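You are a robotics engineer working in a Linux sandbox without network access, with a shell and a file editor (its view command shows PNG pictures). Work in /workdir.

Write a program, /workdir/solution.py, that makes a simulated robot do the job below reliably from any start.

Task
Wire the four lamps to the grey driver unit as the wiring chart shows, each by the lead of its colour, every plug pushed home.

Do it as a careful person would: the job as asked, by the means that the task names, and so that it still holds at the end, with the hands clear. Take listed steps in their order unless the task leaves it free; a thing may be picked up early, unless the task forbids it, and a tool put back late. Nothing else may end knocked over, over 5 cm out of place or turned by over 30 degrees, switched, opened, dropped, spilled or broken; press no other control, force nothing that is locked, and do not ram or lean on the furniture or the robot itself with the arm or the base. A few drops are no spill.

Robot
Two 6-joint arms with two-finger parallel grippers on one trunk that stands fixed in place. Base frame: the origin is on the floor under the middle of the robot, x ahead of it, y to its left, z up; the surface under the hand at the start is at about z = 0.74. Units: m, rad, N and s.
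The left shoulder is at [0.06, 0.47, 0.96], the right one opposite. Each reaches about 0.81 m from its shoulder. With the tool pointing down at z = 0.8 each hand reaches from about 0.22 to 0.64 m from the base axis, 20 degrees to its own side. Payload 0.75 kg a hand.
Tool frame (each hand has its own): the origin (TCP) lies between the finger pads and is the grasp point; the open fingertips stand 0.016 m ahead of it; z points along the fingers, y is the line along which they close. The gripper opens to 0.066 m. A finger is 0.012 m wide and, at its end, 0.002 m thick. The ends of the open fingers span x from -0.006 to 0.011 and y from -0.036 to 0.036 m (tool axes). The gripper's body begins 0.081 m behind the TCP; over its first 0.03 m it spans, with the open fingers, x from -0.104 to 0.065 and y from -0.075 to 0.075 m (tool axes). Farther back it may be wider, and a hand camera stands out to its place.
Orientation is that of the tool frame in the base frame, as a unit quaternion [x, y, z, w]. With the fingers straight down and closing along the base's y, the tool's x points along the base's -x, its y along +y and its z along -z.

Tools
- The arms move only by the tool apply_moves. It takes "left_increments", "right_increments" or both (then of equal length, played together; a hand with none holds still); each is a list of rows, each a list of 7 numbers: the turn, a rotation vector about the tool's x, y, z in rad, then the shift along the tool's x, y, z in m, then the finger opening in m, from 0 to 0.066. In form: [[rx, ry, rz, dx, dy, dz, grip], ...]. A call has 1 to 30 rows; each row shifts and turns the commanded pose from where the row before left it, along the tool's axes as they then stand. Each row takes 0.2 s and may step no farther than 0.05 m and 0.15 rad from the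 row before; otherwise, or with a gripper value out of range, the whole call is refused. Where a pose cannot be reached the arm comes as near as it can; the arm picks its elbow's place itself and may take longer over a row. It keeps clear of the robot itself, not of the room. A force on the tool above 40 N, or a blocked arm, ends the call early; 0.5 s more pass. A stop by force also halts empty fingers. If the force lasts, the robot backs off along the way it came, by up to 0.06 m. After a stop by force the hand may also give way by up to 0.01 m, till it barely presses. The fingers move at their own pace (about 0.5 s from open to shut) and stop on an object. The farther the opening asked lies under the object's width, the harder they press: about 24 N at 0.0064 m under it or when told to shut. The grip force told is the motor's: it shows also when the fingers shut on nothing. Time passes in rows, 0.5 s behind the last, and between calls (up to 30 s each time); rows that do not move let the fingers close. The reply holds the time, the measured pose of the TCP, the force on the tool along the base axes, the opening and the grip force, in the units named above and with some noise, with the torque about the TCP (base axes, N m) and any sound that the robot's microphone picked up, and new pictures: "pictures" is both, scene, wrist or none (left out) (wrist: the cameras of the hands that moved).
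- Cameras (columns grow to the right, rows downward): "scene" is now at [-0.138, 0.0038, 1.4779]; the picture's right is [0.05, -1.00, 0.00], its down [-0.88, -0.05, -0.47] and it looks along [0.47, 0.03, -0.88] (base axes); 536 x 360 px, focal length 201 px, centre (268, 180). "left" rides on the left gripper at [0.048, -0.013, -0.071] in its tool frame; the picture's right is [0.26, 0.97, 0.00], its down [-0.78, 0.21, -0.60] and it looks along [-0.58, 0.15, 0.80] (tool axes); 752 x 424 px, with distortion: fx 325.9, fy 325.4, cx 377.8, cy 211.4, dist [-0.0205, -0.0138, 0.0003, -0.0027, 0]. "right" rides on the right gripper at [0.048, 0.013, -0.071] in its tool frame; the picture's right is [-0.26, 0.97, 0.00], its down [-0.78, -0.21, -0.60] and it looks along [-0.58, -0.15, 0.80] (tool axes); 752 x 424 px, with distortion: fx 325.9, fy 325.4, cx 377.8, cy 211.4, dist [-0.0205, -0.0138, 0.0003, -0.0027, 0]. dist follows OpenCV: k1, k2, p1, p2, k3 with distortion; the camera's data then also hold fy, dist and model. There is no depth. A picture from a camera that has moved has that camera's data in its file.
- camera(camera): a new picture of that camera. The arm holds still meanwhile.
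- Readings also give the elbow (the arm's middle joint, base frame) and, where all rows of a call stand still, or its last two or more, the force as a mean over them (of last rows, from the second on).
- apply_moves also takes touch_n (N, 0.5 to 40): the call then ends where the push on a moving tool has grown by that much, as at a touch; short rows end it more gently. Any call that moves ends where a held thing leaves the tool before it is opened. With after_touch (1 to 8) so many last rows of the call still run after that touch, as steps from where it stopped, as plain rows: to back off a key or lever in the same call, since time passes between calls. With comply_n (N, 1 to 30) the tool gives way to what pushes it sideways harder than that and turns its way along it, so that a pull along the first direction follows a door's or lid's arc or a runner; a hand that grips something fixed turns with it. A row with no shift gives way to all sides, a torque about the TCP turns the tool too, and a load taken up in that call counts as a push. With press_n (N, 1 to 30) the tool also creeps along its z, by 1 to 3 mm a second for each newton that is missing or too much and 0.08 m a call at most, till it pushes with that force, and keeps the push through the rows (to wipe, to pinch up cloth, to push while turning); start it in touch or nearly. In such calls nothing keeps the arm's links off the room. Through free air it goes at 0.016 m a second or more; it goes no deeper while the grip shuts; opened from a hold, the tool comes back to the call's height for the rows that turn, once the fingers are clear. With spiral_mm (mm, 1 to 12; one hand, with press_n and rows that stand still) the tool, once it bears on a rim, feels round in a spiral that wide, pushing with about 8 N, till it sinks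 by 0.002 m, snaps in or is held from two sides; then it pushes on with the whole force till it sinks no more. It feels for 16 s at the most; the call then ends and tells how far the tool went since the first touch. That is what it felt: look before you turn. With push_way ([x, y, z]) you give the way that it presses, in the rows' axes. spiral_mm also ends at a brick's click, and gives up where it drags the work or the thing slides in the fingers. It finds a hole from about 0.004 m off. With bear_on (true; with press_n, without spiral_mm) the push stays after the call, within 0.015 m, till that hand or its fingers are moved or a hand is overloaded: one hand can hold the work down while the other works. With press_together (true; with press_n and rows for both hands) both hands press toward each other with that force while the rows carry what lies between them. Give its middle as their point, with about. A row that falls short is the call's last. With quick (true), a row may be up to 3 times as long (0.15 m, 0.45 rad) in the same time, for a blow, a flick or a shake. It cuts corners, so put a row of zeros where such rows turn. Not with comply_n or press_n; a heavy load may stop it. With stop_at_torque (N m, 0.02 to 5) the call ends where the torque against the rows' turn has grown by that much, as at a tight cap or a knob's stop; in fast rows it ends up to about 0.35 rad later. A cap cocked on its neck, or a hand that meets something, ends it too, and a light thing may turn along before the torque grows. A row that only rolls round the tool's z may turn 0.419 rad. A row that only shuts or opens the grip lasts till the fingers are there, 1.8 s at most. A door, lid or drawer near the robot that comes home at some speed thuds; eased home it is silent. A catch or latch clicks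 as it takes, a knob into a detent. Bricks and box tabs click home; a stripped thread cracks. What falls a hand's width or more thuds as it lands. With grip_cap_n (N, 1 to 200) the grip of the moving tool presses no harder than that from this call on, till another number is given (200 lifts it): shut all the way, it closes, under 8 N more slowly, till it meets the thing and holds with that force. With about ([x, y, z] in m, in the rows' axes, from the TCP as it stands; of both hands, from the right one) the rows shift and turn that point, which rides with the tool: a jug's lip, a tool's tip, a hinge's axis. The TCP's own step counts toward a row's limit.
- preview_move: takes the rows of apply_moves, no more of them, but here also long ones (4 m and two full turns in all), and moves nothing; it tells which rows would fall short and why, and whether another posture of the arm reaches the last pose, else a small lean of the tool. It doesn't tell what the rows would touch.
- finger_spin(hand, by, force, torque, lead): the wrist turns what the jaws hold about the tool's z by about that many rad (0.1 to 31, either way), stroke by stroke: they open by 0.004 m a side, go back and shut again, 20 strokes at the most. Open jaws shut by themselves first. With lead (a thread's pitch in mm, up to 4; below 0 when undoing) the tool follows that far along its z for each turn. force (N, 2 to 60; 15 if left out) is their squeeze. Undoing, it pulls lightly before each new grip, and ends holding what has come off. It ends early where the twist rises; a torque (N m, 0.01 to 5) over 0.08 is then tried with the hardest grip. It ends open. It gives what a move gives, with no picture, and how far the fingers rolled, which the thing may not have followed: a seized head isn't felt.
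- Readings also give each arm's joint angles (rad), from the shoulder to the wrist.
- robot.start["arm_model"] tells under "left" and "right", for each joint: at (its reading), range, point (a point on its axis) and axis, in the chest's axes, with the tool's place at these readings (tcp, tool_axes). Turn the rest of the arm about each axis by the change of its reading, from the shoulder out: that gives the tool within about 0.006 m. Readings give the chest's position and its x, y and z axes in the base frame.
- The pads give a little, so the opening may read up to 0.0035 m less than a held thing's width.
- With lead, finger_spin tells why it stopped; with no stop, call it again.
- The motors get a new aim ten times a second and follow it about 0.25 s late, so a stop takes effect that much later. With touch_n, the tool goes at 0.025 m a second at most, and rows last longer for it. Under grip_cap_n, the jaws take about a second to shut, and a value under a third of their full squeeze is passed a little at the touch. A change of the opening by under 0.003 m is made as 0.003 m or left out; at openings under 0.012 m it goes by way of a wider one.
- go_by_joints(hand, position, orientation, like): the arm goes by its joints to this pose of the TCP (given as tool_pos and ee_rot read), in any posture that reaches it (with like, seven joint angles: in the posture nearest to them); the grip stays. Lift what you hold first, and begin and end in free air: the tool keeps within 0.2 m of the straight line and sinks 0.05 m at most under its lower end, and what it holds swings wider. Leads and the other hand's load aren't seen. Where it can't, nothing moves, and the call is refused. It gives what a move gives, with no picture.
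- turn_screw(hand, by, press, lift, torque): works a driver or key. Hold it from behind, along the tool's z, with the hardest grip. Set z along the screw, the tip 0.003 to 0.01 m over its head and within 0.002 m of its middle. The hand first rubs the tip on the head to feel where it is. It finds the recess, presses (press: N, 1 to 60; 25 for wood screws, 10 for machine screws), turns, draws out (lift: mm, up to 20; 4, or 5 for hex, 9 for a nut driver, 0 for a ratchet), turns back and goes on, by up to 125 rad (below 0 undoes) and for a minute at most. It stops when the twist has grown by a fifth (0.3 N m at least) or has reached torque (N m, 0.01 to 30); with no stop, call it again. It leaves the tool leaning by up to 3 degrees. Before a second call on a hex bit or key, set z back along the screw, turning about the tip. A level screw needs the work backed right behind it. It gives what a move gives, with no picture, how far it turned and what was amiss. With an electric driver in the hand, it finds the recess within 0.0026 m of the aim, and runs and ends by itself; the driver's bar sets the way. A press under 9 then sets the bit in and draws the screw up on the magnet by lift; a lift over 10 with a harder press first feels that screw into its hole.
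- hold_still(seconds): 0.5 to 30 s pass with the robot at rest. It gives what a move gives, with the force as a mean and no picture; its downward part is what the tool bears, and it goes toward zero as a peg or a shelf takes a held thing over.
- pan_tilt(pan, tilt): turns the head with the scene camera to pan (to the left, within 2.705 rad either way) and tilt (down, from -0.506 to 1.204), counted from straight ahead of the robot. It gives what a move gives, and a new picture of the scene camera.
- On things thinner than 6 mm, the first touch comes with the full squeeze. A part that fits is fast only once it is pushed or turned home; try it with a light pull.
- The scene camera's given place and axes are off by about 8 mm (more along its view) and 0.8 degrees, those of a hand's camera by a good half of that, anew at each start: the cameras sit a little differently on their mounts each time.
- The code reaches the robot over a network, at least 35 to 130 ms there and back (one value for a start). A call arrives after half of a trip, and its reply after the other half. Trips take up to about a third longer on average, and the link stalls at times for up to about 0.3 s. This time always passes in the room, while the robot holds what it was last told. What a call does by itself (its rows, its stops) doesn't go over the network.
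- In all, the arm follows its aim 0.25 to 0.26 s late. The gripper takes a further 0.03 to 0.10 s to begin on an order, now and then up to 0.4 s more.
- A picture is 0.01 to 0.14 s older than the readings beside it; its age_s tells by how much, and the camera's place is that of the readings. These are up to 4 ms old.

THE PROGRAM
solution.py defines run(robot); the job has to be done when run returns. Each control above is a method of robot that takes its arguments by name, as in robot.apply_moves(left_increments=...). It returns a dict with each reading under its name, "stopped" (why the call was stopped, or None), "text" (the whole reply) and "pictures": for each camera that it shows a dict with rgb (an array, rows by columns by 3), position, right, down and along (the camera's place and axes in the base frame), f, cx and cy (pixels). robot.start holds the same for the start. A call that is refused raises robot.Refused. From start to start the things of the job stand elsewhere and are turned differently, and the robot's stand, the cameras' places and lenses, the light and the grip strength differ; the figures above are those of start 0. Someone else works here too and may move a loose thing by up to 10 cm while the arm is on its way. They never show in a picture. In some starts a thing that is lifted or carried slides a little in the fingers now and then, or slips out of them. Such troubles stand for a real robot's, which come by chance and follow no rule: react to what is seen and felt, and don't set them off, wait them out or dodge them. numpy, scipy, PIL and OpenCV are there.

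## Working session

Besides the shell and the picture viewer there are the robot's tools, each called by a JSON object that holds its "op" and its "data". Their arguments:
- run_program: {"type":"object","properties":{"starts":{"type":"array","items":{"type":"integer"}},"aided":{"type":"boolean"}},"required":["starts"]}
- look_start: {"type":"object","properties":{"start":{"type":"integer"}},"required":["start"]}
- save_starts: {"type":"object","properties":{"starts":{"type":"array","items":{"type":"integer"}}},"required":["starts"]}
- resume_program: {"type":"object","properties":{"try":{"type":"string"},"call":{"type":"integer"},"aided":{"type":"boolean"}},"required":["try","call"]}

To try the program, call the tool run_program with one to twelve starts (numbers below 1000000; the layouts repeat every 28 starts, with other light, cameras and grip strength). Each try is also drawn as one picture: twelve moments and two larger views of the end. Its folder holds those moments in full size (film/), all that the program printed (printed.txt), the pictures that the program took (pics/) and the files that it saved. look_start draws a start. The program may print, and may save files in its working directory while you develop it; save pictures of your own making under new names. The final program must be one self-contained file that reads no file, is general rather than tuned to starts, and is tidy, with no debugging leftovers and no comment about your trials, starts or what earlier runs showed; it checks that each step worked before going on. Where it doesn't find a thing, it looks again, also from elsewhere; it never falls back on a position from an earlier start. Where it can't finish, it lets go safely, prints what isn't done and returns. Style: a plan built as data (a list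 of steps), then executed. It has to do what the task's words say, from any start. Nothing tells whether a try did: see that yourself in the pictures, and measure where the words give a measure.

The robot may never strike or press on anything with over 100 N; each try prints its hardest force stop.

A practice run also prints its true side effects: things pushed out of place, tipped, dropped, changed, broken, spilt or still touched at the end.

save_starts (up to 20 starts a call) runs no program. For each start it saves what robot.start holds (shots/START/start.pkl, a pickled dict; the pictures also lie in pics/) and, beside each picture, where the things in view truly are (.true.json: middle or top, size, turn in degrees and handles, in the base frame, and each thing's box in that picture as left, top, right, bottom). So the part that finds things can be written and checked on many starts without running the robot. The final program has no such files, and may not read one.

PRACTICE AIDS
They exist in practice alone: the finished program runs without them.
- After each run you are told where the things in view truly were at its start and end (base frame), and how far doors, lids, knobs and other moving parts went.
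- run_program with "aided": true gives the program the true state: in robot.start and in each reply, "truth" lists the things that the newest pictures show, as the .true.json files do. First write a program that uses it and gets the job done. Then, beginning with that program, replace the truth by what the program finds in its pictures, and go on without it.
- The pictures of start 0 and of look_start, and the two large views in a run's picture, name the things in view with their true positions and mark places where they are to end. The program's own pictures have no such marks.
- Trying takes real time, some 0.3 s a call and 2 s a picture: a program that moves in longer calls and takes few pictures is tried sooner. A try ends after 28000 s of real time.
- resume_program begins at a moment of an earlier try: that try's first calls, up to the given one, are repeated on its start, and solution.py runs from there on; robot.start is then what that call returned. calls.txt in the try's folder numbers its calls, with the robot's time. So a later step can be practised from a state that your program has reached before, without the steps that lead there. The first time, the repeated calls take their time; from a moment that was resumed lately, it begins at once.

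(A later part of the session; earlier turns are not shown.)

```bash
cd /workdir && ls && ls src && wc -l src/* && cat b.sh && cat src/a_core.py
```

```text
D.pkl
G.pkl
R.pkl
__pycache__
b.sh
dev.py
exp1.py
exp2.py
face.pkl
face.py
fing.py
fitarm.py
glyfit.py
kin.py
lay.py
lib0.py
lib1.py
maps.py
mont.py
o.sh
pics
prog.py
pushes.py
rect.py
runs
sfm.py
sheet.py
shots
solution.py
src
start0
t1.py
t10.py
t11.py
t12.py
t13.py
t14.py
t15.py
t16.py
t17.py
t18.py
t19.py
t2.py
t20.py
t3.py
t4.py
t5.py
t6.py
t7.py
t8.py
t9.py
v
a_core.py
b_rig.py
c_plug.py
d_chart.py
e_choose.py
f_job.py
z_rec.py
  248 src/a_core.py
  182 src/b_rig.py
  211 src/c_plug.py
   39 src/d_chart.py
  193 src/e_choose.py
  322 src/f_job.py
   37 src/z_rec.py
 1232 total
#!/bin/sh
cat src/[a-z]_*.py > solution.py; python -m py_compile solution.py && echo built
"""Wire the four lamps to the driver unit as the wiring chart shows."""
import itertools
from dataclasses import dataclass, field

import cv2
import numpy as np
from scipy.optimize import least_squares
from scipy.spatial.transform import Rotation

MM = 0.001
EX, EY, EZ = np.eye(3)
SIDES = {"left": 1, "right": -1}
JOINTS = [0, 1, 3, 4, 5, 6]  # the joint readings that belong to real joints
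OPEN = 0.066
WRIST = 0.2  # behind the tool point
REACH = 0.586  # of the wrist from the shoulder, short of a straight arm

# One finger as a wedge in the tool frame, y counted outward from its pad.
FINGER = MM * np.array([(7.2, 0.5, 18.8), (7.2, 2.5, 18.8), (-2.2, 0.5, 17.4), (-2.2, 2.5, 17.4),
                        (-27, 7, -50), (18, 12, -50), (28, 31, -50), (-27, 45, -50)])


class Failed(Exception):
    """A step did not work; the message says how."""


# ---------------------------------------------------------------- geometry

def turn(vector):
    return cv2.Rodrigues(np.asarray(vector, float))[0]


def turn_vector(matrix):
    return Rotation.from_matrix(matrix).as_rotvec()


def attitude(yaw=0.0, tilt=0.0, roll=0.0):
    """Tool axes, fingers down, then tilted ahead, rolled and yawed (degrees)."""
    yaw, tilt, roll = np.radians([yaw, tilt, roll])
    return turn(EZ * yaw) @ turn(EX * roll) @ turn(-EY * tilt) @ np.diag([-1.0, 1.0, -1.0])


def unit(vector):
    return vector / np.linalg.norm(vector, axis=-1, keepdims=True)


def plane_grid(corner, across, down, size, step):
    """Points of a picture-like grid on a plane; size is (columns, rows)."""
    u, v = np.meshgrid(np.arange(size[0]) * step, np.arange(size[1]) * step)
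    return corner + u[..., None] * across + v[..., None] * down


class Chain:
    """Kinematics of one arm."""

    def __init__(self, model, chest):
        self.home = np.array(model["at"])[JOINTS]
        self.limits = np.array(model["range"])[JOINTS]
        self.points = np.array(model["point"])[JOINTS] + chest
        self.axes = unit(np.array(model["axis"])[JOINTS])
        self.tcp = np.array(model["tcp"]) + chest
        self.tool = Rotation.from_matrix(np.array(model["tool_axes"]).T).as_matrix()

    def links(self, q):
        """Tool position and axes, and each joint's point and axis."""
        R, t, points, axes = np.eye(3), np.zeros(3), [], []
        for point, axis, angle in zip(self.points, self.axes, q - self.home):
            points.append(R @ point + t)
            axes.append(R @ axis)
            R = R @ turn(axis * angle)
            t = points[-1] - R @ point
        return R @ self.tcp + t, R @ self.tool, np.array(points), np.array(axes)

    def pose(self, q):
        return self.links(q)[:2]

    def jacobian(self, q):
        p, R, points, axes = self.links(q)
        return p, R, np.vstack([np.cross(axes, p - points).T, axes.T])

    def solve(self, p, R, q):
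        """Joint angles near q that give the pose, or None."""
        for _ in range(40):
            at, axes, J = self.jacobian(q)
            error = np.r_[p - at, turn_vector(R @ axes.T)]
            if np.abs(error).max() < 1e-6:
                return q
            step = np.linalg.solve(J.T @ J + 1e-6 * np.eye(6), J.T @ error)
            q = q + step * min(1.0, 0.4 / np.abs(step).max())
        return None


class View:
    """A picture of a hand camera, placed by its arm's present calibration."""

    def __init__(self, arm, picture):
        self.arm, self.q, self.opening = arm, arm.q, arm.opening
        self.rgb = picture["rgb"]
        self.focal = np.array([picture["f"], picture["fy"]])
        self.centre = np.array([picture["cx"], picture["cy"]]) - 0.5
        self.lens = picture["dist"]
        self.marks = {}
        self.place(arm.errors)

    def place(self, errors):
        self.tcp, self.tool = self.arm.chain.pose(self.q + errors[:6])
        offset, axes = self.arm.mount
        self.position = self.tcp + self.tool @ (offset + errors[9:12])
        self.axes = self.tool @ turn(errors[6:9]) @ axes

    def project(self, points):
        local = (points - self.position) @ self.axes
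        depth = np.maximum(local[..., 2], 1e-3)
        x, y = local[..., 0] / depth, local[..., 1] / depth
        k1, k2, p1, p2 = self.lens[:4]
        r2 = np.minimum(x * x + y * y, 2.5)
        radial = 1 + k1 * r2 + k2 * r2 * r2
        x, y = np.clip(x, -9, 9), np.clip(y, -9, 9)
        return self.centre + self.focal * np.stack([
            x * radial + 2 * p1 * x * y + p2 * (r2 + 2 * x * x),
            y * radial + 2 * p2 * x * y + p1 * (r2 + 2 * y * y)], -1)

    def finger(self, side):
        return self.tcp + (FINGER + EY * self.opening / 2) * [1, side, 1] @ self.tool.T

    def free(self, margin, blockers=None):
        """Mask of the pixels clear of the blockers (convex point sets; both fingers if left out)."""
        mask = np.ones(self.rgb.shape[:2], np.uint8)
        for points in [self.finger(1), self.finger(-1)] if blockers is None else blockers:
            cv2.fillConvexPoly(mask, cv2.convexHull(np.round(self.project(points)).astype(np.int32)), 0)
        return cv2.erode(mask, np.ones((2 * margin + 1,) * 2, np.uint8))

    def sample(self, image, points):
        """An image of this view's size, read where the view shows a grid of points."""
        pixels = self.project(points).astype(np.float32)
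        return cv2.remap(image.astype(np.float32), pixels, None, cv2.INTER_LINEAR)

    def unwarp(self, grid, margin=4):
        """The colours at the grid's points, and which of the points are seen."""
        return self.sample(self.rgb, grid), self.sample(self.free(margin), grid) > 0.99


# -------------------------------------------------------------------- arms

class Arm:
    """One arm. Poses given to it and read from it are true, calibrated poses."""

    def __init__(self, robot, name):
        start = robot.start
        self.robot, self.name, self.side = robot, name, SIDES[name]
        self.chain = Chain(start["arm_model"][name], np.array(start["chest position"]))
        self.errors = np.zeros(12)  # six joint offsets, the camera's turn and its shift
        self.table_colour = None  # as this arm's camera shows it
        self.heard = ""
        self.take(start)
        self.command, self.grip = self.read, OPEN
        picture, (p, R) = start["pictures"][name], self.read
        axes = np.array([picture["right"], picture["down"], picture["along"]]).T
        self.mount = R.T @ (picture["position"] - p), Rotation.from_matrix(R.T @ axes).as_matrix()

    def take(self, reply):
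        def get(key):
            return np.array(reply[f"{self.name}_{key}"])
        self.read = get("tool_pos"), Rotation.from_quat(get("ee_rot")).as_matrix()
        angles = get("joint angles")[JOINTS]
        refined = self.chain.solve(*self.read, angles)
        self.q = angles if refined is None or np.abs(refined - angles).max() > 0.03 else refined
        self.force, self.opening = get("force"), float(get("opening"))

    @property
    def pose(self):
        return self.chain.pose(self.q + self.errors[:6])

    @property
    def lag(self):
        """How far the commanded position lies ahead of the tool."""
        return self.command[0] - self.read[0]

    def stretch(self, p, R):
        """From the shoulder to where the wrist has to be for a pose."""
        return p - WRIST * R[:, 2] - self.chain.points[1]

    def posture(self, p, R):
        """True joint angles for a pose, elbow up, or None where there is little margin."""
        wrist = self.stretch(p, R)
        if np.linalg.norm(wrist) > REACH:
            return None
        bearing = -self.side * np.arctan2(wrist[1], wrist[0])
        yaw = np.arctan2(-R[0, 1], R[1, 1])
        q = self.chain.solve(p, R, np.array([bearing, 0.6, 1.4, 0.0, 1.1, bearing + self.side * yaw]))
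        if q is None:
            return None
        q[5] = (q[5] + np.pi) % (2 * np.pi) - np.pi
        inside = (q > self.chain.limits[:, 0] + 0.1) & (q < self.chain.limits[:, 1] - 0.1)
        return q if inside.all() and q[4] > 0.25 else None

    def rows_to(self, p, R, pace):
        """Rows that bring the commanded pose, as the motors count it, straight to p, R."""
        at, axes = self.command
        spin = turn_vector(axes.T @ R)
        count = int(np.ceil(max(np.linalg.norm(p - at) / pace, np.linalg.norm(spin) / 0.148, 1e-9)))
        rows = []
        for _ in range(count):
            rows.append([*(spin / count).tolist(), *(axes.T @ (p - at) / count).tolist(), self.grip])
            axes = axes @ turn(spin / count)
        self.command = p, R
        return rows

    def play(self, rows, **options):
        """Run rows and return the last reply; raises Failed if the robot broke them off."""
        for first in range(0, len(rows), 30):
            reply = self.robot.apply_moves(**{f"{self.name}_increments": rows[first:first + 30]}, **options)
            self.take(reply)
            self.heard += "".join(line for line in reply["text"].splitlines() if line.startswith("heard"))
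            if reply["stopped"] or "out of reach" in reply["text"]:
                self.command = self.read
                raise Failed(f"the {self.name} hand was stopped: {reply['stopped'] or 'out of reach'}")
        return reply

    def go(self, *poses, pace=0.035):
        """Move through the poses in straight lines, turning the way the joints would."""
        rows, q = [], self.q + self.errors[:6]
        for p, R in poses:
            at, goal = self.chain.pose(q)[0], self.posture(p, R)
            if goal is None:
                raise Failed(f"the {self.name} hand cannot reach {np.round(p, 3)}")
            count = int(max(np.linalg.norm(p - at) / pace, np.abs(goal - q).max() / 0.12)) + 1
            for share in np.arange(1, count + 1) / count:
                between = q + share * (goal - q)
                point, axes = at + share * (p - at), self.chain.pose(between)[1]
                wrist = self.stretch(point, axes)
                point -= unit(wrist) * max(0.0, np.linalg.norm(wrist) - REACH)
                straight = self.chain.solve(point, axes, between)
                rows += self.rows_to(*self.chain.pose((between if straight is None else straight)
                                                      - self.errors[:6]), 0.049)
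            q = goal
        self.play(rows)

    def shift(self, step, pace=0.02):
        """Shift the commanded position."""
        self.play(self.rows_to(self.command[0] + step, self.command[1], pace))

        self.grip = opening
        self.play([[0.0] * 6 + [opening]] * 2)

    def look(self):
        return View(self, self.play([[0.0] * 6 + [self.grip]], pictures="wrist")["pictures"][self.name])
```

```bash
cd /workdir && cat src/f_job.py && cat src/z_rec.py
```

```text
# ---------------------------------------------------------------- the work

# Poses for the left hand, mirrored for the right one; angles in degrees.
PARKED = (0.30, 0.40, 1.0, 0, 0)  # x, y, z, yaw, tilt
FIRST_LOOKS = ((0.37, 0.05, 0.96, 0, 35), (0.36, 0.13, 0.93, 0, 35), (0.34, 0.0, 0.93, -15, 35))
SURVEY = ((0.33, 0.12, 1.03, -15, -25), (0.33, 0.30, 0.98, 15, -35))
CLOSE_SURVEY = ((0.33, 0.02, 0.95, 0, -15), (0.36, 0.14, 0.95, 0, 0), (0.29, 0.20, 0.95, 0, -35),
                (0.36, 0.32, 0.95, 0, -15))
# yaw, tilt, roll, distance from the labels, how far under the camera's axis, place along the row
LABEL_LOOKS = ((0, 35, 0, 0.27, 24, 0.08), (-35, 28, 0, 0.22, 0, 0.02), (-45, 30, 0, 0.17, 5, 0.14),
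               (-10, 30, -22, 0.15, 0, 0.02), (0, 30, 0, 0.14, 0, 0.16), (35, 25, 0, 0.19, 0, 0.22),
               (15, 20, -25, 0.2, 8, 0.12), (-15, 25, 20, 0.2, 0, 0.18), (0, 0, 0, 0.2, 0, 0.14),
               (-60, 35, -10, 0.24, 20, 0.05), (0, 35, 0, 0.25, -12, 0.1), (0, 42, -10, 0.27, 24, 0.06))
# How far a plug may lie from where it is expected: shifts along and turns about its own axes.
LYING = np.array([0.004, 0.004, 0.002, 0.08, 0.08, 0.15])
IN_HAND = np.array([0.003, 0.0006, 0.002, 0.04, 0.12, 0.05])
IN_SOCKET = np.array([0.004, 0.0008, 0.0008, 0.15, 0.03, 0.03])
MOST_MOVES = 30


def mirrored(arm, x, y, z, yaw, tilt):
    return np.array([x, arm.side * y, z]), attitude(arm.side * yaw, tilt)


class Job:
    """The state of the work, and the steps that the plans are made of."""

    def __init__(self, robot):
        self.arms = [Arm(robot, name) for name in SIDES]
        self.rig = self.wiring = None
        self.label_views = []
        self.seated = {}  # socket: its plug
        self.setbacks = []  # grasps that did not end in a socket

    # -- getting ready

    def park(self, arm):
        arm.grip = OPEN
        arm.go(mirrored(arm, *PARKED))

    def learn_arm(self, arm):
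        """Find the rig, and from its labels how far this arm and its camera are off their readings."""
        for pose in FIRST_LOOKS:
            arm.go(mirrored(arm, *pose))
            view = arm.look()
            rough = spot_labels(view)
            if rough:
                break
        else:
            raise Failed("the driver and the lamps are not to be seen")
        views = [view]
        self.rig = calibrate(self.rig or rough, self.arms, self.label_views + views)
        for yaw, tilt, roll, distance, below, place in LABEL_LOOKS:
            y = np.clip(arm.side * place - 0.6 * self.rig.middle[1], -0.18, 0.18)
            p, R = viewpoint(arm, self.rig.middle + y * self.rig.leftward + LABEL_RISE * EZ,
                             attitude(arm.side * yaw, tilt, arm.side * roll), distance, below)
            if p[0] > 0.285 and p[2] > self.rig.table + 0.05 and Room(self.rig, {}).allows(arm, p, R, OPEN):
                arm.go((p, R))
                views.append(arm.look())
                self.rig.mark_labels(views[-1], 0.012)
                self.rig = calibrate(self.rig, self.arms, self.label_views + views)
        for view in views:
            self.rig.mark_labels(view, 0.003)
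        if sum(len(view.marks) for view in views) < 15:
            raise Failed(f"the {arm.name} camera shows too few labels")
        self.label_views += views
        self.rig = calibrate(self.rig, self.arms, self.label_views)
        arm.table_colour = table_colour(views, self.rig)
        dbg("CAL", arm.name, len(views), sum(len(view.marks) for view in views), self.rig.numbers, np.degrees(arm.errors[:9]), arm.errors[9:])
        keep("cal", (self.rig.numbers, {a.name: (a.errors, a.table_colour) for a in self.arms}))

    def read_wiring(self):
        views = list(self.label_views)
        for arm in self.arms * 2:
            self.wiring = read_chart(self.rig, views)
            if self.wiring:
                dbg("WIRING", self.wiring)
                return
            for place in (-0.1, 0.0, 0.1):
                p, R = viewpoint(arm, self.rig.middle + CHART_FOOT + 0.12 * CHART_UP + place * self.rig.leftward,
                                 attitude(0, 45), 0.38 + len(views) * MM, 15)
                if arm.posture(p, R) is not None:
                    arm.go((p, R))
                    views.append(arm.look())
            self.park(arm)
        raise Failed("the wiring chart cannot be read")

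    # -- finding the plugs

    def survey(self, poses):
        views = []
        for arm in self.arms:
            arm.grip = OPEN
            for pose in poses:
                if arm.posture(*mirrored(arm, *pose)) is not None:
                    arm.go(mirrored(arm, *pose))
                    views.append(arm.look())
            self.park(arm)
        return views

    def table_map(self, views):
        shapes = [plug.points(np.r_[BODY, BOOT] * [1, 1.3, 1.3]) for plug in self.seated.values()]
        return TableMap(views, np.array([0.53, 0.46, self.rig.table + PLUG_HALF]), (0.92, 0.36), shapes)

    def loose_plugs(self, table_map, views):
        """The plugs that lie on the table, at most as many of a colour as it has free sockets."""
        plugs = []
        for colour in COLOURS:
            wanted = sum(self.wiring[name] == colour for name in self.wiring if name not in self.seated)
            fits = [fit_plug(guess, views, LYING) for guess in table_map.plugs(colour)[:4 * bool(wanted)]]
            dbg("FITS", colour, wanted, [(np.round(p.middle, 3).tolist(), round(p.heading), round(p.match, 2)) for p in fits])
            plugs += sorted((plug for plug in fits if plug.match > 0.56), key=lambda plug: -plug.match)[:wanted]
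        return plugs

    def next_move(self):
        """Look the table over, from more places if need be, and choose what to move."""
        views = []
        for poses in (SURVEY, CLOSE_SURVEY):
            views += self.survey(poses)
            table_map = self.table_map(views)
            plugs = self.loose_plugs(table_map, views)
            move = Chooser(self.arms, self.rig, self.wiring, self.seated, table_map, self.setbacks).best(plugs)
            show_map(table_map, plugs, move)
            if move:
                return move
        raise Failed("no loose plug is to be found where a hand can take it")

    # -- the steps of one move

    def look_at_plug(self, move):
        grasp, arm = move.grasp, move.grasp.arm
        p, R = grasp.hover(self.rig.table)
        arm.grip = 0.042
        arm.go((p + 0.07 * EZ, R), (p, R))
        plug = fit_plug(grasp.plug, [arm.look()], LYING * [1, 1, 0.4, 1, 1, 0.7])
        dbg("HOVER", plug.match, (plug.middle - grasp.plug.middle) / MM, plug.heading - grasp.plug.heading)
        keep("hover", plug)
        if plug.match < 0.45:
            raise Failed("the plug is not where it was seen")
        grasp.plug = plug

    def reach_down(self, move):
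        grasp, arm = move.grasp, move.grasp.arm
        p, R = grasp.pose(self.rig.table)
        arm.grip = grasp.opening
        arm.go((p + 0.028 * EZ, R))
        for height in (0.021, 0.015, 0.01, 0.005, 0.002, 0.0):
            tips = finger_points(*arm.pose, grasp.opening)
            step = p + R @ PINCH - (arm.pose[0] + arm.pose[1] @ PINCH)
            step[2] = max(self.rig.table + height - tips[:, 2].min(), -0.008 if height > 0.004 else -0.004)
            arm.shift(step)
            dbg("  down", height, (p + R @ PINCH - (arm.pose[0] + arm.pose[1] @ PINCH)) / MM, arm.lag / MM, arm.force)
        if finger_points(*arm.pose, grasp.opening)[:, 2].min() > self.rig.table + 0.008:
            raise Failed("the fingers do not get down beside the plug")

    def grip(self, move):
        grasp, arm = move.grasp, move.grasp.arm
        arm.set_grip(0.0)
        move.held = grasp.held(*arm.pose)
        dbg("GRIP", arm.opening)
        least, most = (0.0105, 0.0135) if grasp.along > -0.012 else (0.004, 0.0135)
        if not least < arm.opening < most:
            raise Failed("the fingers do not hold the plug alone")

    def lift(self, move):
        arm = move.grasp.arm
        p, R = arm.pose
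        arm.go((np.r_[p[:2], self.rig.table + CARRY], R), pace=0.02)
        self.find_in_hand(move)

    def find_in_hand(self, move):
        """Measure how the plug sits in the fingers now; returns the view."""
        arm = move.grasp.arm
        view = arm.look()
        plug = fit_plug(move.held.in_room(*arm.pose), [view], IN_HAND, held=True)
        dbg("HELD", plug.match, arm.opening, plug.in_tool(*arm.pose).middle / MM, np.degrees(turn_vector(attitude(0, move.grasp.tilt) @ plug.in_tool(*arm.pose).axes)))
        keep("held", plug)
        if arm.opening < 0.003 or plug.match < 0.3:
            raise Failed("the plug has slipped out")
        move.held = plug.in_tool(*arm.pose)
        return view

    def carry(self, move):
        """Bring the plug over its goal, keeping back from the rig."""
        arm = move.grasp.arm
        legs = []
        for p, R in (arm.pose, move.held.tool_pose(move.goal)):
            p = p - self.rig.inward * max(0.0, (p - self.rig.middle) @ self.rig.inward + 0.052)
            legs.append((np.r_[p[:2], self.rig.table + CARRY], R))
        arm.go(*legs, pace=0.02)

    def lay_down(self, move):
        arm = move.grasp.arm
        p, R = move.held.tool_pose(move.goal)
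        p = p + EZ * max(0.0, self.rig.table - finger_points(p, R, 0.03)[:, 2].min())
        arm.go((p + 0.015 * EZ, R), pace=0.02)
        for height in (0.008, 0.004, 0.002):
            arm.shift(EZ * max(p[2] + height - arm.pose[0][2], -0.007))

    def tip_gap(self, move, hole):
        """From the tip of the held plug to the hole."""
        return hole - move.held.in_room(*move.grasp.arm.pose).tip

    def enter(self, move):
        """Set the pin into its hole, trying round about if it meets the face instead."""
        arm, inward = move.grasp.arm, self.rig.inward
        for left, up in ((0, 0), (0, 0), (0, 1.5), (0, -1.5), (1.5, 0), (-1.5, 0), (0, 3), (0, -3)):
            p, R = move.held.tool_pose(move.goal)
            arm.go((p - 0.03 * inward, R), pace=0.015)
            arm.shift(self.tip_gap(move, self.rig.socket(move.socket) - 0.015 * inward))
            view = self.find_in_hand(move)
            hole = self.rig.socket(move.socket) + MM * (left * self.rig.leftward + up * EZ)
            dbg("ENTER", left, up, self.tip_gap(move, hole) / MM, np.degrees(turn_vector(self.rig.axes.T @ move.held.in_room(*arm.pose).axes)))
            for depth in (-0.011, -0.008, -0.006, -0.004, -0.0025):
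                arm.shift(self.tip_gap(move, hole + depth * inward))
                dbg("  near", depth, -self.tip_gap(move, hole) / MM, arm.lag / MM, arm.force)
            move.free_lag, move.hole = arm.lag, hole
            for _ in range(10):
                self.press(move)
                depth = -self.tip_gap(move, hole) @ inward
                if depth > 0.004:
                    return
                if (arm.lag - move.free_lag) @ inward > 0.008:
                    break
            arm.look(); dbg("STUCK"); keep("stuck", move.held.in_room(*arm.pose))
            arm.shift(move.free_lag - arm.lag)
            arm.shift(-0.012 * inward)
        raise Failed("the pin does not find its hole")

    def press(self, move):
        """Push 2 mm farther along the pin, allowing for the way the arm gives."""
        arm, inward = move.grasp.arm, self.rig.inward
        slopes = arm.chain.jacobian(arm.q)[2][:3]
        give = slopes @ slopes.T @ inward
        gap = self.tip_gap(move, move.hole)
        loaded = (arm.lag - move.free_lag) @ inward > 0.0008
        way = (inward + give / (give @ inward)) / 2 if loaded else inward
        arm.shift(0.002 * way + gap - (gap @ inward) * inward)
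        dbg("  press", -self.tip_gap(move, move.hole) / MM, (arm.lag - move.free_lag) / MM, arm.force, arm.opening, arm.heard)

    def push_home(self, move):
        arm = move.grasp.arm
        arm.heard = ""
        for _ in range(20):
            if "snap" in arm.heard or np.linalg.norm(arm.force) > 36.5:
                break
            self.press(move)
        arm.shift(move.free_lag - arm.lag, pace=0.005)
        dbg("PUSHED", arm.heard, -self.tip_gap(move, move.hole) / MM, arm.lag / MM, arm.force)

    def let_go(self, move):
        arm = move.grasp.arm
        arm.set_grip(0.024)
        p, R = arm.pose
        arm.go((p - 0.05 * R[:, 2], R), pace=0.012)

    def confirm_seat(self, move):
        plug = self.inspect(move.grasp.arm, move.socket, move.goal)
        if not plug:
            raise Failed("the plug is not home")
        self.seated[move.socket] = move.goal

    def inspect(self, arm, socket, plug):
        p, R = viewpoint(arm, plug.middle, attitude(-25 * arm.side, 10), 0.15)
        arm.grip = OPEN
        arm.go((p, R))
        found = fit_plug(plug, [arm.look()], IN_SOCKET)
        dbg("SEAT", socket, found.match, (found.middle - plug.middle) / MM)
        keep("seat", found)
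        return found.match > 0.5 and (plug.middle - found.middle) @ self.rig.inward < 0.002

    def withdraw(self, arm):
        """Set down whatever the hand holds, and take the hand up."""
        p, R = arm.pose
        if arm.grip < 0.01:
            arm.set_grip(0.027)
        arm.shift(EZ * max(0.0, self.rig.table + 0.13 - p[2]))

    # -- the whole

    def wire(self):
        take = [self.look_at_plug, self.reach_down, self.grip, self.lift, self.carry]
        plug_in = take + [self.enter, self.push_home, self.let_go, self.confirm_seat]
        set_aside = take + [self.lay_down, self.let_go]
        for _ in range(MOST_MOVES):
            if len(self.seated) == len(self.wiring):
                return
            move = self.next_move()
            g = move.grasp; dbg("MOVE", g.plug.colour, g.plug.middle, round(g.plug.heading), g.arm.name, "tilt", g.tilt, "roll", g.roll, "twist", g.twist, "along", g.along, "open", g.opening, "->", move.socket, move.goal.middle, np.degrees(turn_vector(move.goal.axes)).round(), "cost", g.cost, move.cost)
            try:
                for step in plug_in if move.socket else set_aside:
                    step(move)
            except Failed as trouble:
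                dbg("FAILED", trouble)
            if move.socket not in self.seated:
                self.setbacks.append(move.grasp)
            self.withdraw(move.grasp.arm)
            if move.grasp.arm is not self.arms[0]:
                self.park(move.grasp.arm)
        raise Failed("too many moves came to nothing")


def run(robot):
    job = Job(robot)
    left, right = job.arms
    plan = [("take the right hand aside", job.park, right),
            ("find the rig with the left hand", job.learn_arm, left),
            ("take the left hand aside", job.park, left),
            ("find the rig with the right hand", job.learn_arm, right),
            ("take the right hand aside", job.park, right),
            ("read the wiring chart", job.read_wiring),
            ("wire the lamps", job.wire),
            ("take the left hand clear", job.park, left),
            ("take the right hand clear", job.park, right)]
    for name, step, *arguments in plan:
        try:
            step(*arguments)
        except Failed as trouble:
            print(f"Could not {name}: {trouble}. Sockets left empty:", *sorted(set(SOCKETS) - set(job.seated)))
            return


# ---- development recorder (not part of the final program)
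import pickle as _pickle, traceback as _tb, time as _time
_OUT = open("out.txt", "w")
_REC = []; _KEPT = []
def dbg(*a):
    print(f"[{len(_REC)}]", *[np.round(x, 3) if isinstance(x, float) else np.round(x, 4 if np.abs(x).max() < 1 else 1) if isinstance(x, np.ndarray) else x for x in a], file=_OUT, flush=True)
def keep(tag, x):
    _KEPT.append((len(_REC), tag, (x.colour, x.middle, x.axes, x.match) if isinstance(x, Plug) else x))
def show_map(m, plugs, move):
    im = np.ascontiguousarray(np.clip(m.colours * 175, 0, 255).astype(np.uint8)[..., ::-1])
    P = lambda p: tuple(np.round((m.corner - p)[1::-1] / m.STEP).astype(int).tolist())
    for p in plugs: cv2.circle(im, P(p.tip), 2, (255, 0, 255), -1)
    if move: cv2.arrowedLine(im, P(move.grasp.plug.middle), P(move.goal.middle), (255, 255, 255), 1, tipLength=0.05)
    cv2.putText(im, str(len(_REC)), (4, 16), 0, 0.6, (255, 255, 255), 1)
    cv2.imwrite(f"map{len(_REC):04d}.png", im)
class _Recorder:
    def __init__(s, robot):
        s._r = robot; s.start = robot.start; s.Refused = robot.Refused
    def __getattr__(s, name):
        def call(**kw):
            r = getattr(s._r, name)(**kw)
            slim = dict(r); slim["pictures"] = {c: {k: v for k, v in p.items() if k != "rgb"} for c, p in (r.get("pictures") or {}).items()}
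            _REC.append((name, kw, slim))
            return r
        return call
_run = run
def run(robot):
    np.set_printoptions(suppress=True, linewidth=250)
    t0 = _time.time(); c0 = _time.process_time()
    try:
        _run(_Recorder(robot))
    except Exception:
        dbg(_tb.format_exc()); print(_tb.format_exc()[-200:])
    dbg("calls", len(_REC), "real", round(_time.time() - t0), "cpu", round(_time.process_time() - c0), "clock", _REC[-1][2]["clock"])
    _pickle.dump((robot.start, _REC), open("rec.pkl", "wb")); _pickle.dump(_KEPT, open("kept.pkl", "wb"))
```

```bash
cd /workdir && cat src/e_choose.py
```

```text
# ------------------------------------------------------ choosing the next move

def block(low, high, step=16):
    """Points that fill a box; corners and step in millimetres."""
    return MM * np.array(list(itertools.product(
        *[np.linspace(a, b, int(np.ceil((b - a) / step)) + 1) for a, b in zip(low, high)])))


# The hand in the tool frame: finger rail, camera, motor and wrist; and one finger, from tip to root.
HAND = np.concatenate([block((-22, -78, -98), (22, 78, -73)), block((45, -25, -93), (67, 25, -72)),
                       block((-118, -30, -140), (-65, 30, -92)), block((-40, -40, -230), (40, 40, -130), 40)])
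WEDGE = np.concatenate([(1 - share) * FINGER[:4] + share * block((-27, 0, -50), (27, 22, -50), 60)[[2, 3, 0, 1]]
                        for share in np.linspace(0, 1, 12)])
PINCH = MM * np.array([2.0, 0.0, 10.5])  # where the pads meet the axis of a plug lying on the table
HOVER = 0.035  # above a grasp
CARRY = 0.075  # the tool's height above the table with a plug on its way
STAND_EDGE, STAND_TOP = 0.185, 0.835  # the robot's own stand, which borders the table


def finger_points(p, R, opening):
    one = WEDGE + EY * opening / 2
    return p + np.r_[one, one * [1, -1, 1]] @ R.T


def seat(rig, socket, colour, spin=0.0):
    """A plug pushed home in a socket, spun about its pin by so many degrees."""
    return Plug(colour, rig.socket(socket) - (PIN_TIP - PIN_LENGTH) * rig.inward,
                rig.axes @ turn(EX * np.radians(spin)))


class Room:
    """What the hands have to keep clear of, as boxes in the rig's frame."""

    def __init__(self, rig, seated):
        self.rig = rig
        boxes = [((0, -0.08, 0), (0.12, 0.08, 0.035))]
        boxes += [((0, y - 0.03, 0), (0.08, y + 0.03, 0.055)) for name, y in SOCKETS.items() if name.isdigit()]
        boxes += [((-0.013, -0.235, 0), (0, 0.235, 0.003 - SOCKET_HEIGHT))]
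        boxes += [((-0.04, SOCKETS[name] - PLUG_HALF, 0), (0, SOCKETS[name] + PLUG_HALF, PLUG_HALF)) for name in seated]
        self.low, self.high = np.array(boxes).transpose(1, 0, 2)
        self.low[:, 2] = -1.0
        self.low[len(boxes) - len(seated):, 2] = -PLUG_HALF

    def clearance(self, points):
        local = ((points - self.rig.middle) @ self.rig.axes)[:, None]
        stand = np.maximum(points[:, 0] - STAND_EDGE, points[:, 2] - STAND_TOP)
        return min(np.maximum(self.low - local, local - self.high).max(2).min(), stand.min())

    def allows(self, arm, p, R, opening):
        """Whether the hand can take this pose."""
        if np.linalg.norm(arm.stretch(p, R)) > REACH - 0.003:
            return False
        body = p + HAND @ R.T
        return (self.clearance(finger_points(p, R, opening)) > 0.002 and self.clearance(body) > 0.008
                and body[:, 2].min() > self.rig.table + 0.015 and arm.posture(p, R) is not None)


@dataclass(eq=False)
class Grasp:
    """A way to take a lying plug; angles in degrees, along from the plug's middle toward its pin."""
    arm: Arm
    plug: Plug
    tilt: float
    roll: float
    twist: float
    along: float
    opening: float
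    cost: float

    def pose(self, table):
        """The tool's pose with the fingertips on the table."""
        R = attitude(self.plug.heading + self.twist, self.tilt, self.roll)
        p = self.plug.points(self.along * EX) - R @ PINCH
        return p + EZ * (table - finger_points(p, R, self.opening)[:, 2].min()), R

    def hover(self, table):
        """The pose from which the camera shows the plug just before it is taken."""
        p, R = self.pose(table)
        return p + HOVER * EZ - 0.02 * np.cross(R[:, 1], EZ), R

    def held(self, p, R):
        """The plug in the tool frame once the pads have squared it."""
        upright = attitude(0, self.tilt, 0).T
        return Plug(self.plug.colour, (self.plug.middle - p) @ R * [1, 0, 1], upright)


@dataclass(eq=False)
class Move:
    """One plug's way to a socket or, with no socket, to a better place on the table."""
    grasp: Grasp
    goal: Plug
    socket: str
    cost: float
    held: Plug = None


class Chooser:
    """Finds the most promising move for the plugs as they lie."""

    def __init__(self, arms, rig, wiring, seated, table_map, setbacks):
        self.arms, self.rig, self.wiring, self.seated = arms, rig, wiring, seated
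        self.map, self.setbacks, self.room = table_map, setbacks, Room(rig, seated)

    def best(self, plugs):
        grasps = sorted((grasp for plug in plugs for grasp in self.grasps(plug)), key=lambda grasp: grasp.cost)
        places, best = {}, None
        for grasp in grasps:
            if best and grasp.cost >= best.cost:
                break
            p, R = grasp.pose(self.rig.table)
            if not all(self.room.allows(grasp.arm, *pose, grasp.opening)
                       for pose in ((p, R), grasp.hover(self.rig.table), (p + 0.06 * EZ, R))):
                continue
            held = grasp.held(p, R)
            goals = self.seats(grasp.plug) if grasp.tilt >= 20 and grasp.along > -0.012 else []
            if not best or grasp.cost + 3 < best.cost:
                if grasp.plug not in places:
                    places[grasp.plug] = self.places(grasp.plug)
                goals = goals + places[grasp.plug]
            for cost, socket, goal in goals:
                if best and grasp.cost + cost >= best.cost:
                    break
                if self.delivers(grasp.arm, held, socket, goal):
                    best = Move(grasp, goal, socket, grasp.cost + cost)
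        return best

    def delivers(self, arm, held, socket, goal):
        p, R = held.tool_pose(goal)
        before = p + (0.025 * (EZ - self.rig.inward) if socket else 0.04 * EZ)
        return self.room.allows(arm, p, R, 0.022) and self.room.allows(arm, before, R, 0.014)

    def seats(self, plug):
        """The free sockets for a plug, as (cost, socket, goal), cheapest first."""
        pair = sorted((name for name in self.wiring if self.wiring[name] == plug.colour), key=SOCKETS.get)
        free = [name for name in pair if name not in self.seated]
        untwisted = pair[int(plug.axes[1, 0] > 0)]
        return sorted(((0.6 * (name != untwisted and len(free) > 1) + (spin / 22) ** 2, name,
                        seat(self.rig, name, plug.colour, spin))
                       for name in free for spin in (0, 12, -12, 24, -24)), key=lambda option: option[0])

    def places(self, plug):
        """Clear places on the table from which a plug can go straight to a socket, cheapest first."""
        taken = np.max(list(self.map.shares.values()), 0) > 0.5
        room = cv2.distanceTransform((~taken).astype(np.uint8), cv2.DIST_L2, 3) * self.map.STEP
        anchors = [self.rig.socket(name) for name in self.seated if self.wiring[name] == plug.colour]
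        typical = Plug(plug.colour, PINCH, attitude(0, 30).T)
        able = [arm for arm in self.arms
                if any(self.delivers(arm, typical, socket, goal) for _, socket, goal in self.seats(plug))]
        options = []
        for x, y, heading in itertools.product((0.29, 0.33, 0.37, 0.41), np.arange(-0.24, 0.25, 0.03), range(-90, 91, 30)):
            goal = Plug(plug.colour, np.array([x, self.rig.middle[1] + y, self.rig.table + PLUG_HALF]),
                        turn(EZ * np.radians(heading)))
            way = np.linalg.norm(goal.middle - plug.middle)
            tail = goal.points(BOOT[-1])
            if way < 0.04 or any(np.linalg.norm(tail - anchor) > 0.34 for anchor in anchors):
                continue
            if all(np.linalg.norm(arm.stretch(*typical.tool_pose(goal))) > REACH - 0.03 for arm in able):
                continue
            gap = self.map.read(room, goal.points(np.linspace(-0.02, 0.025, 7)[:, None] * EX)[None]).min()
            swing = np.arccos(np.clip(goal.axes[:, 0] @ plug.axes[:, 0], -1, 1))
            options.append((3 + 50 * max(0.0, 0.03 - gap) + 3 * way + 0.4 * swing, None, goal))
        return sorted(options, key=lambda option: option[0])

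    def grasps(self, plug):
        """The ways to take a plug, each with a cost for its awkwardness and for leads in the fingers' way."""
        ahead, left = np.meshgrid(np.arange(-40, 31.0), np.arange(-30, 31.0))
        grid = plug.points(MM * np.stack([ahead, left, 0 * left], -1))
        shares = {name: self.map.read(share, grid) for name, share in self.map.shares.items()}
        own = shares.pop(plug.colour) * (np.abs(left) > 12)
        foreign = np.max(list(shares.values()), 0)
        across = (foreign * (np.abs(left) < 7) * (np.abs(ahead) < 25)).sum() / 60
        base = 1.5 * min(across, 1) + 2 * abs(plug.middle[1] - self.rig.middle[1]) + 4 * max(0.0, 0.8 - plug.match)
        earlier = [grasp for grasp in self.setbacks if grasp.plug.colour == plug.colour]
        for twist, along, opening in itertools.product((0, 15, -15), (0, -5, -9, -19), (27, 21)):
            cos, sin = np.cos(np.radians(twist)), np.sin(np.radians(twist))
            x, y = np.abs((ahead - along) * cos + left * sin), np.abs(left * cos - (ahead - along) * sin)
            swept = np.clip((13 - x) / 6, 0, 1) * np.clip((opening / 2 + 7 - y) / 5, 0, 1)
            clutter = min((np.maximum(own, foreign) * swept).sum() / 60, 2)
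            cost = base + 2.5 * clutter + abs(twist) / 30 + abs(along) / 18 + 0.4 * (opening < 25) * (1 + abs(twist) / 5)
            for arm, tilt, roll in itertools.product(self.arms, (30, 20, 10, 0), (0, 12, -12, 24, -24)):
                grasp = Grasp(arm, plug, tilt, roll, twist, along * MM, opening * MM,
                              cost + (30 - tilt) / 40 + (roll / 16) ** 2)
                grasp.cost += sum(self.likeness(grasp, other) for other in earlier)
                yield grasp

    @staticmethod
    def likeness(grasp, other):
        """The cost of repeating a grasp that came to nothing."""
        if np.linalg.norm(grasp.plug.middle - other.plug.middle) > 0.02:
            return 0.2
        return 0.6 + 0.6 * (abs(grasp.along - other.along) < 0.006) + 0.3 * (grasp.twist == other.twist)
```

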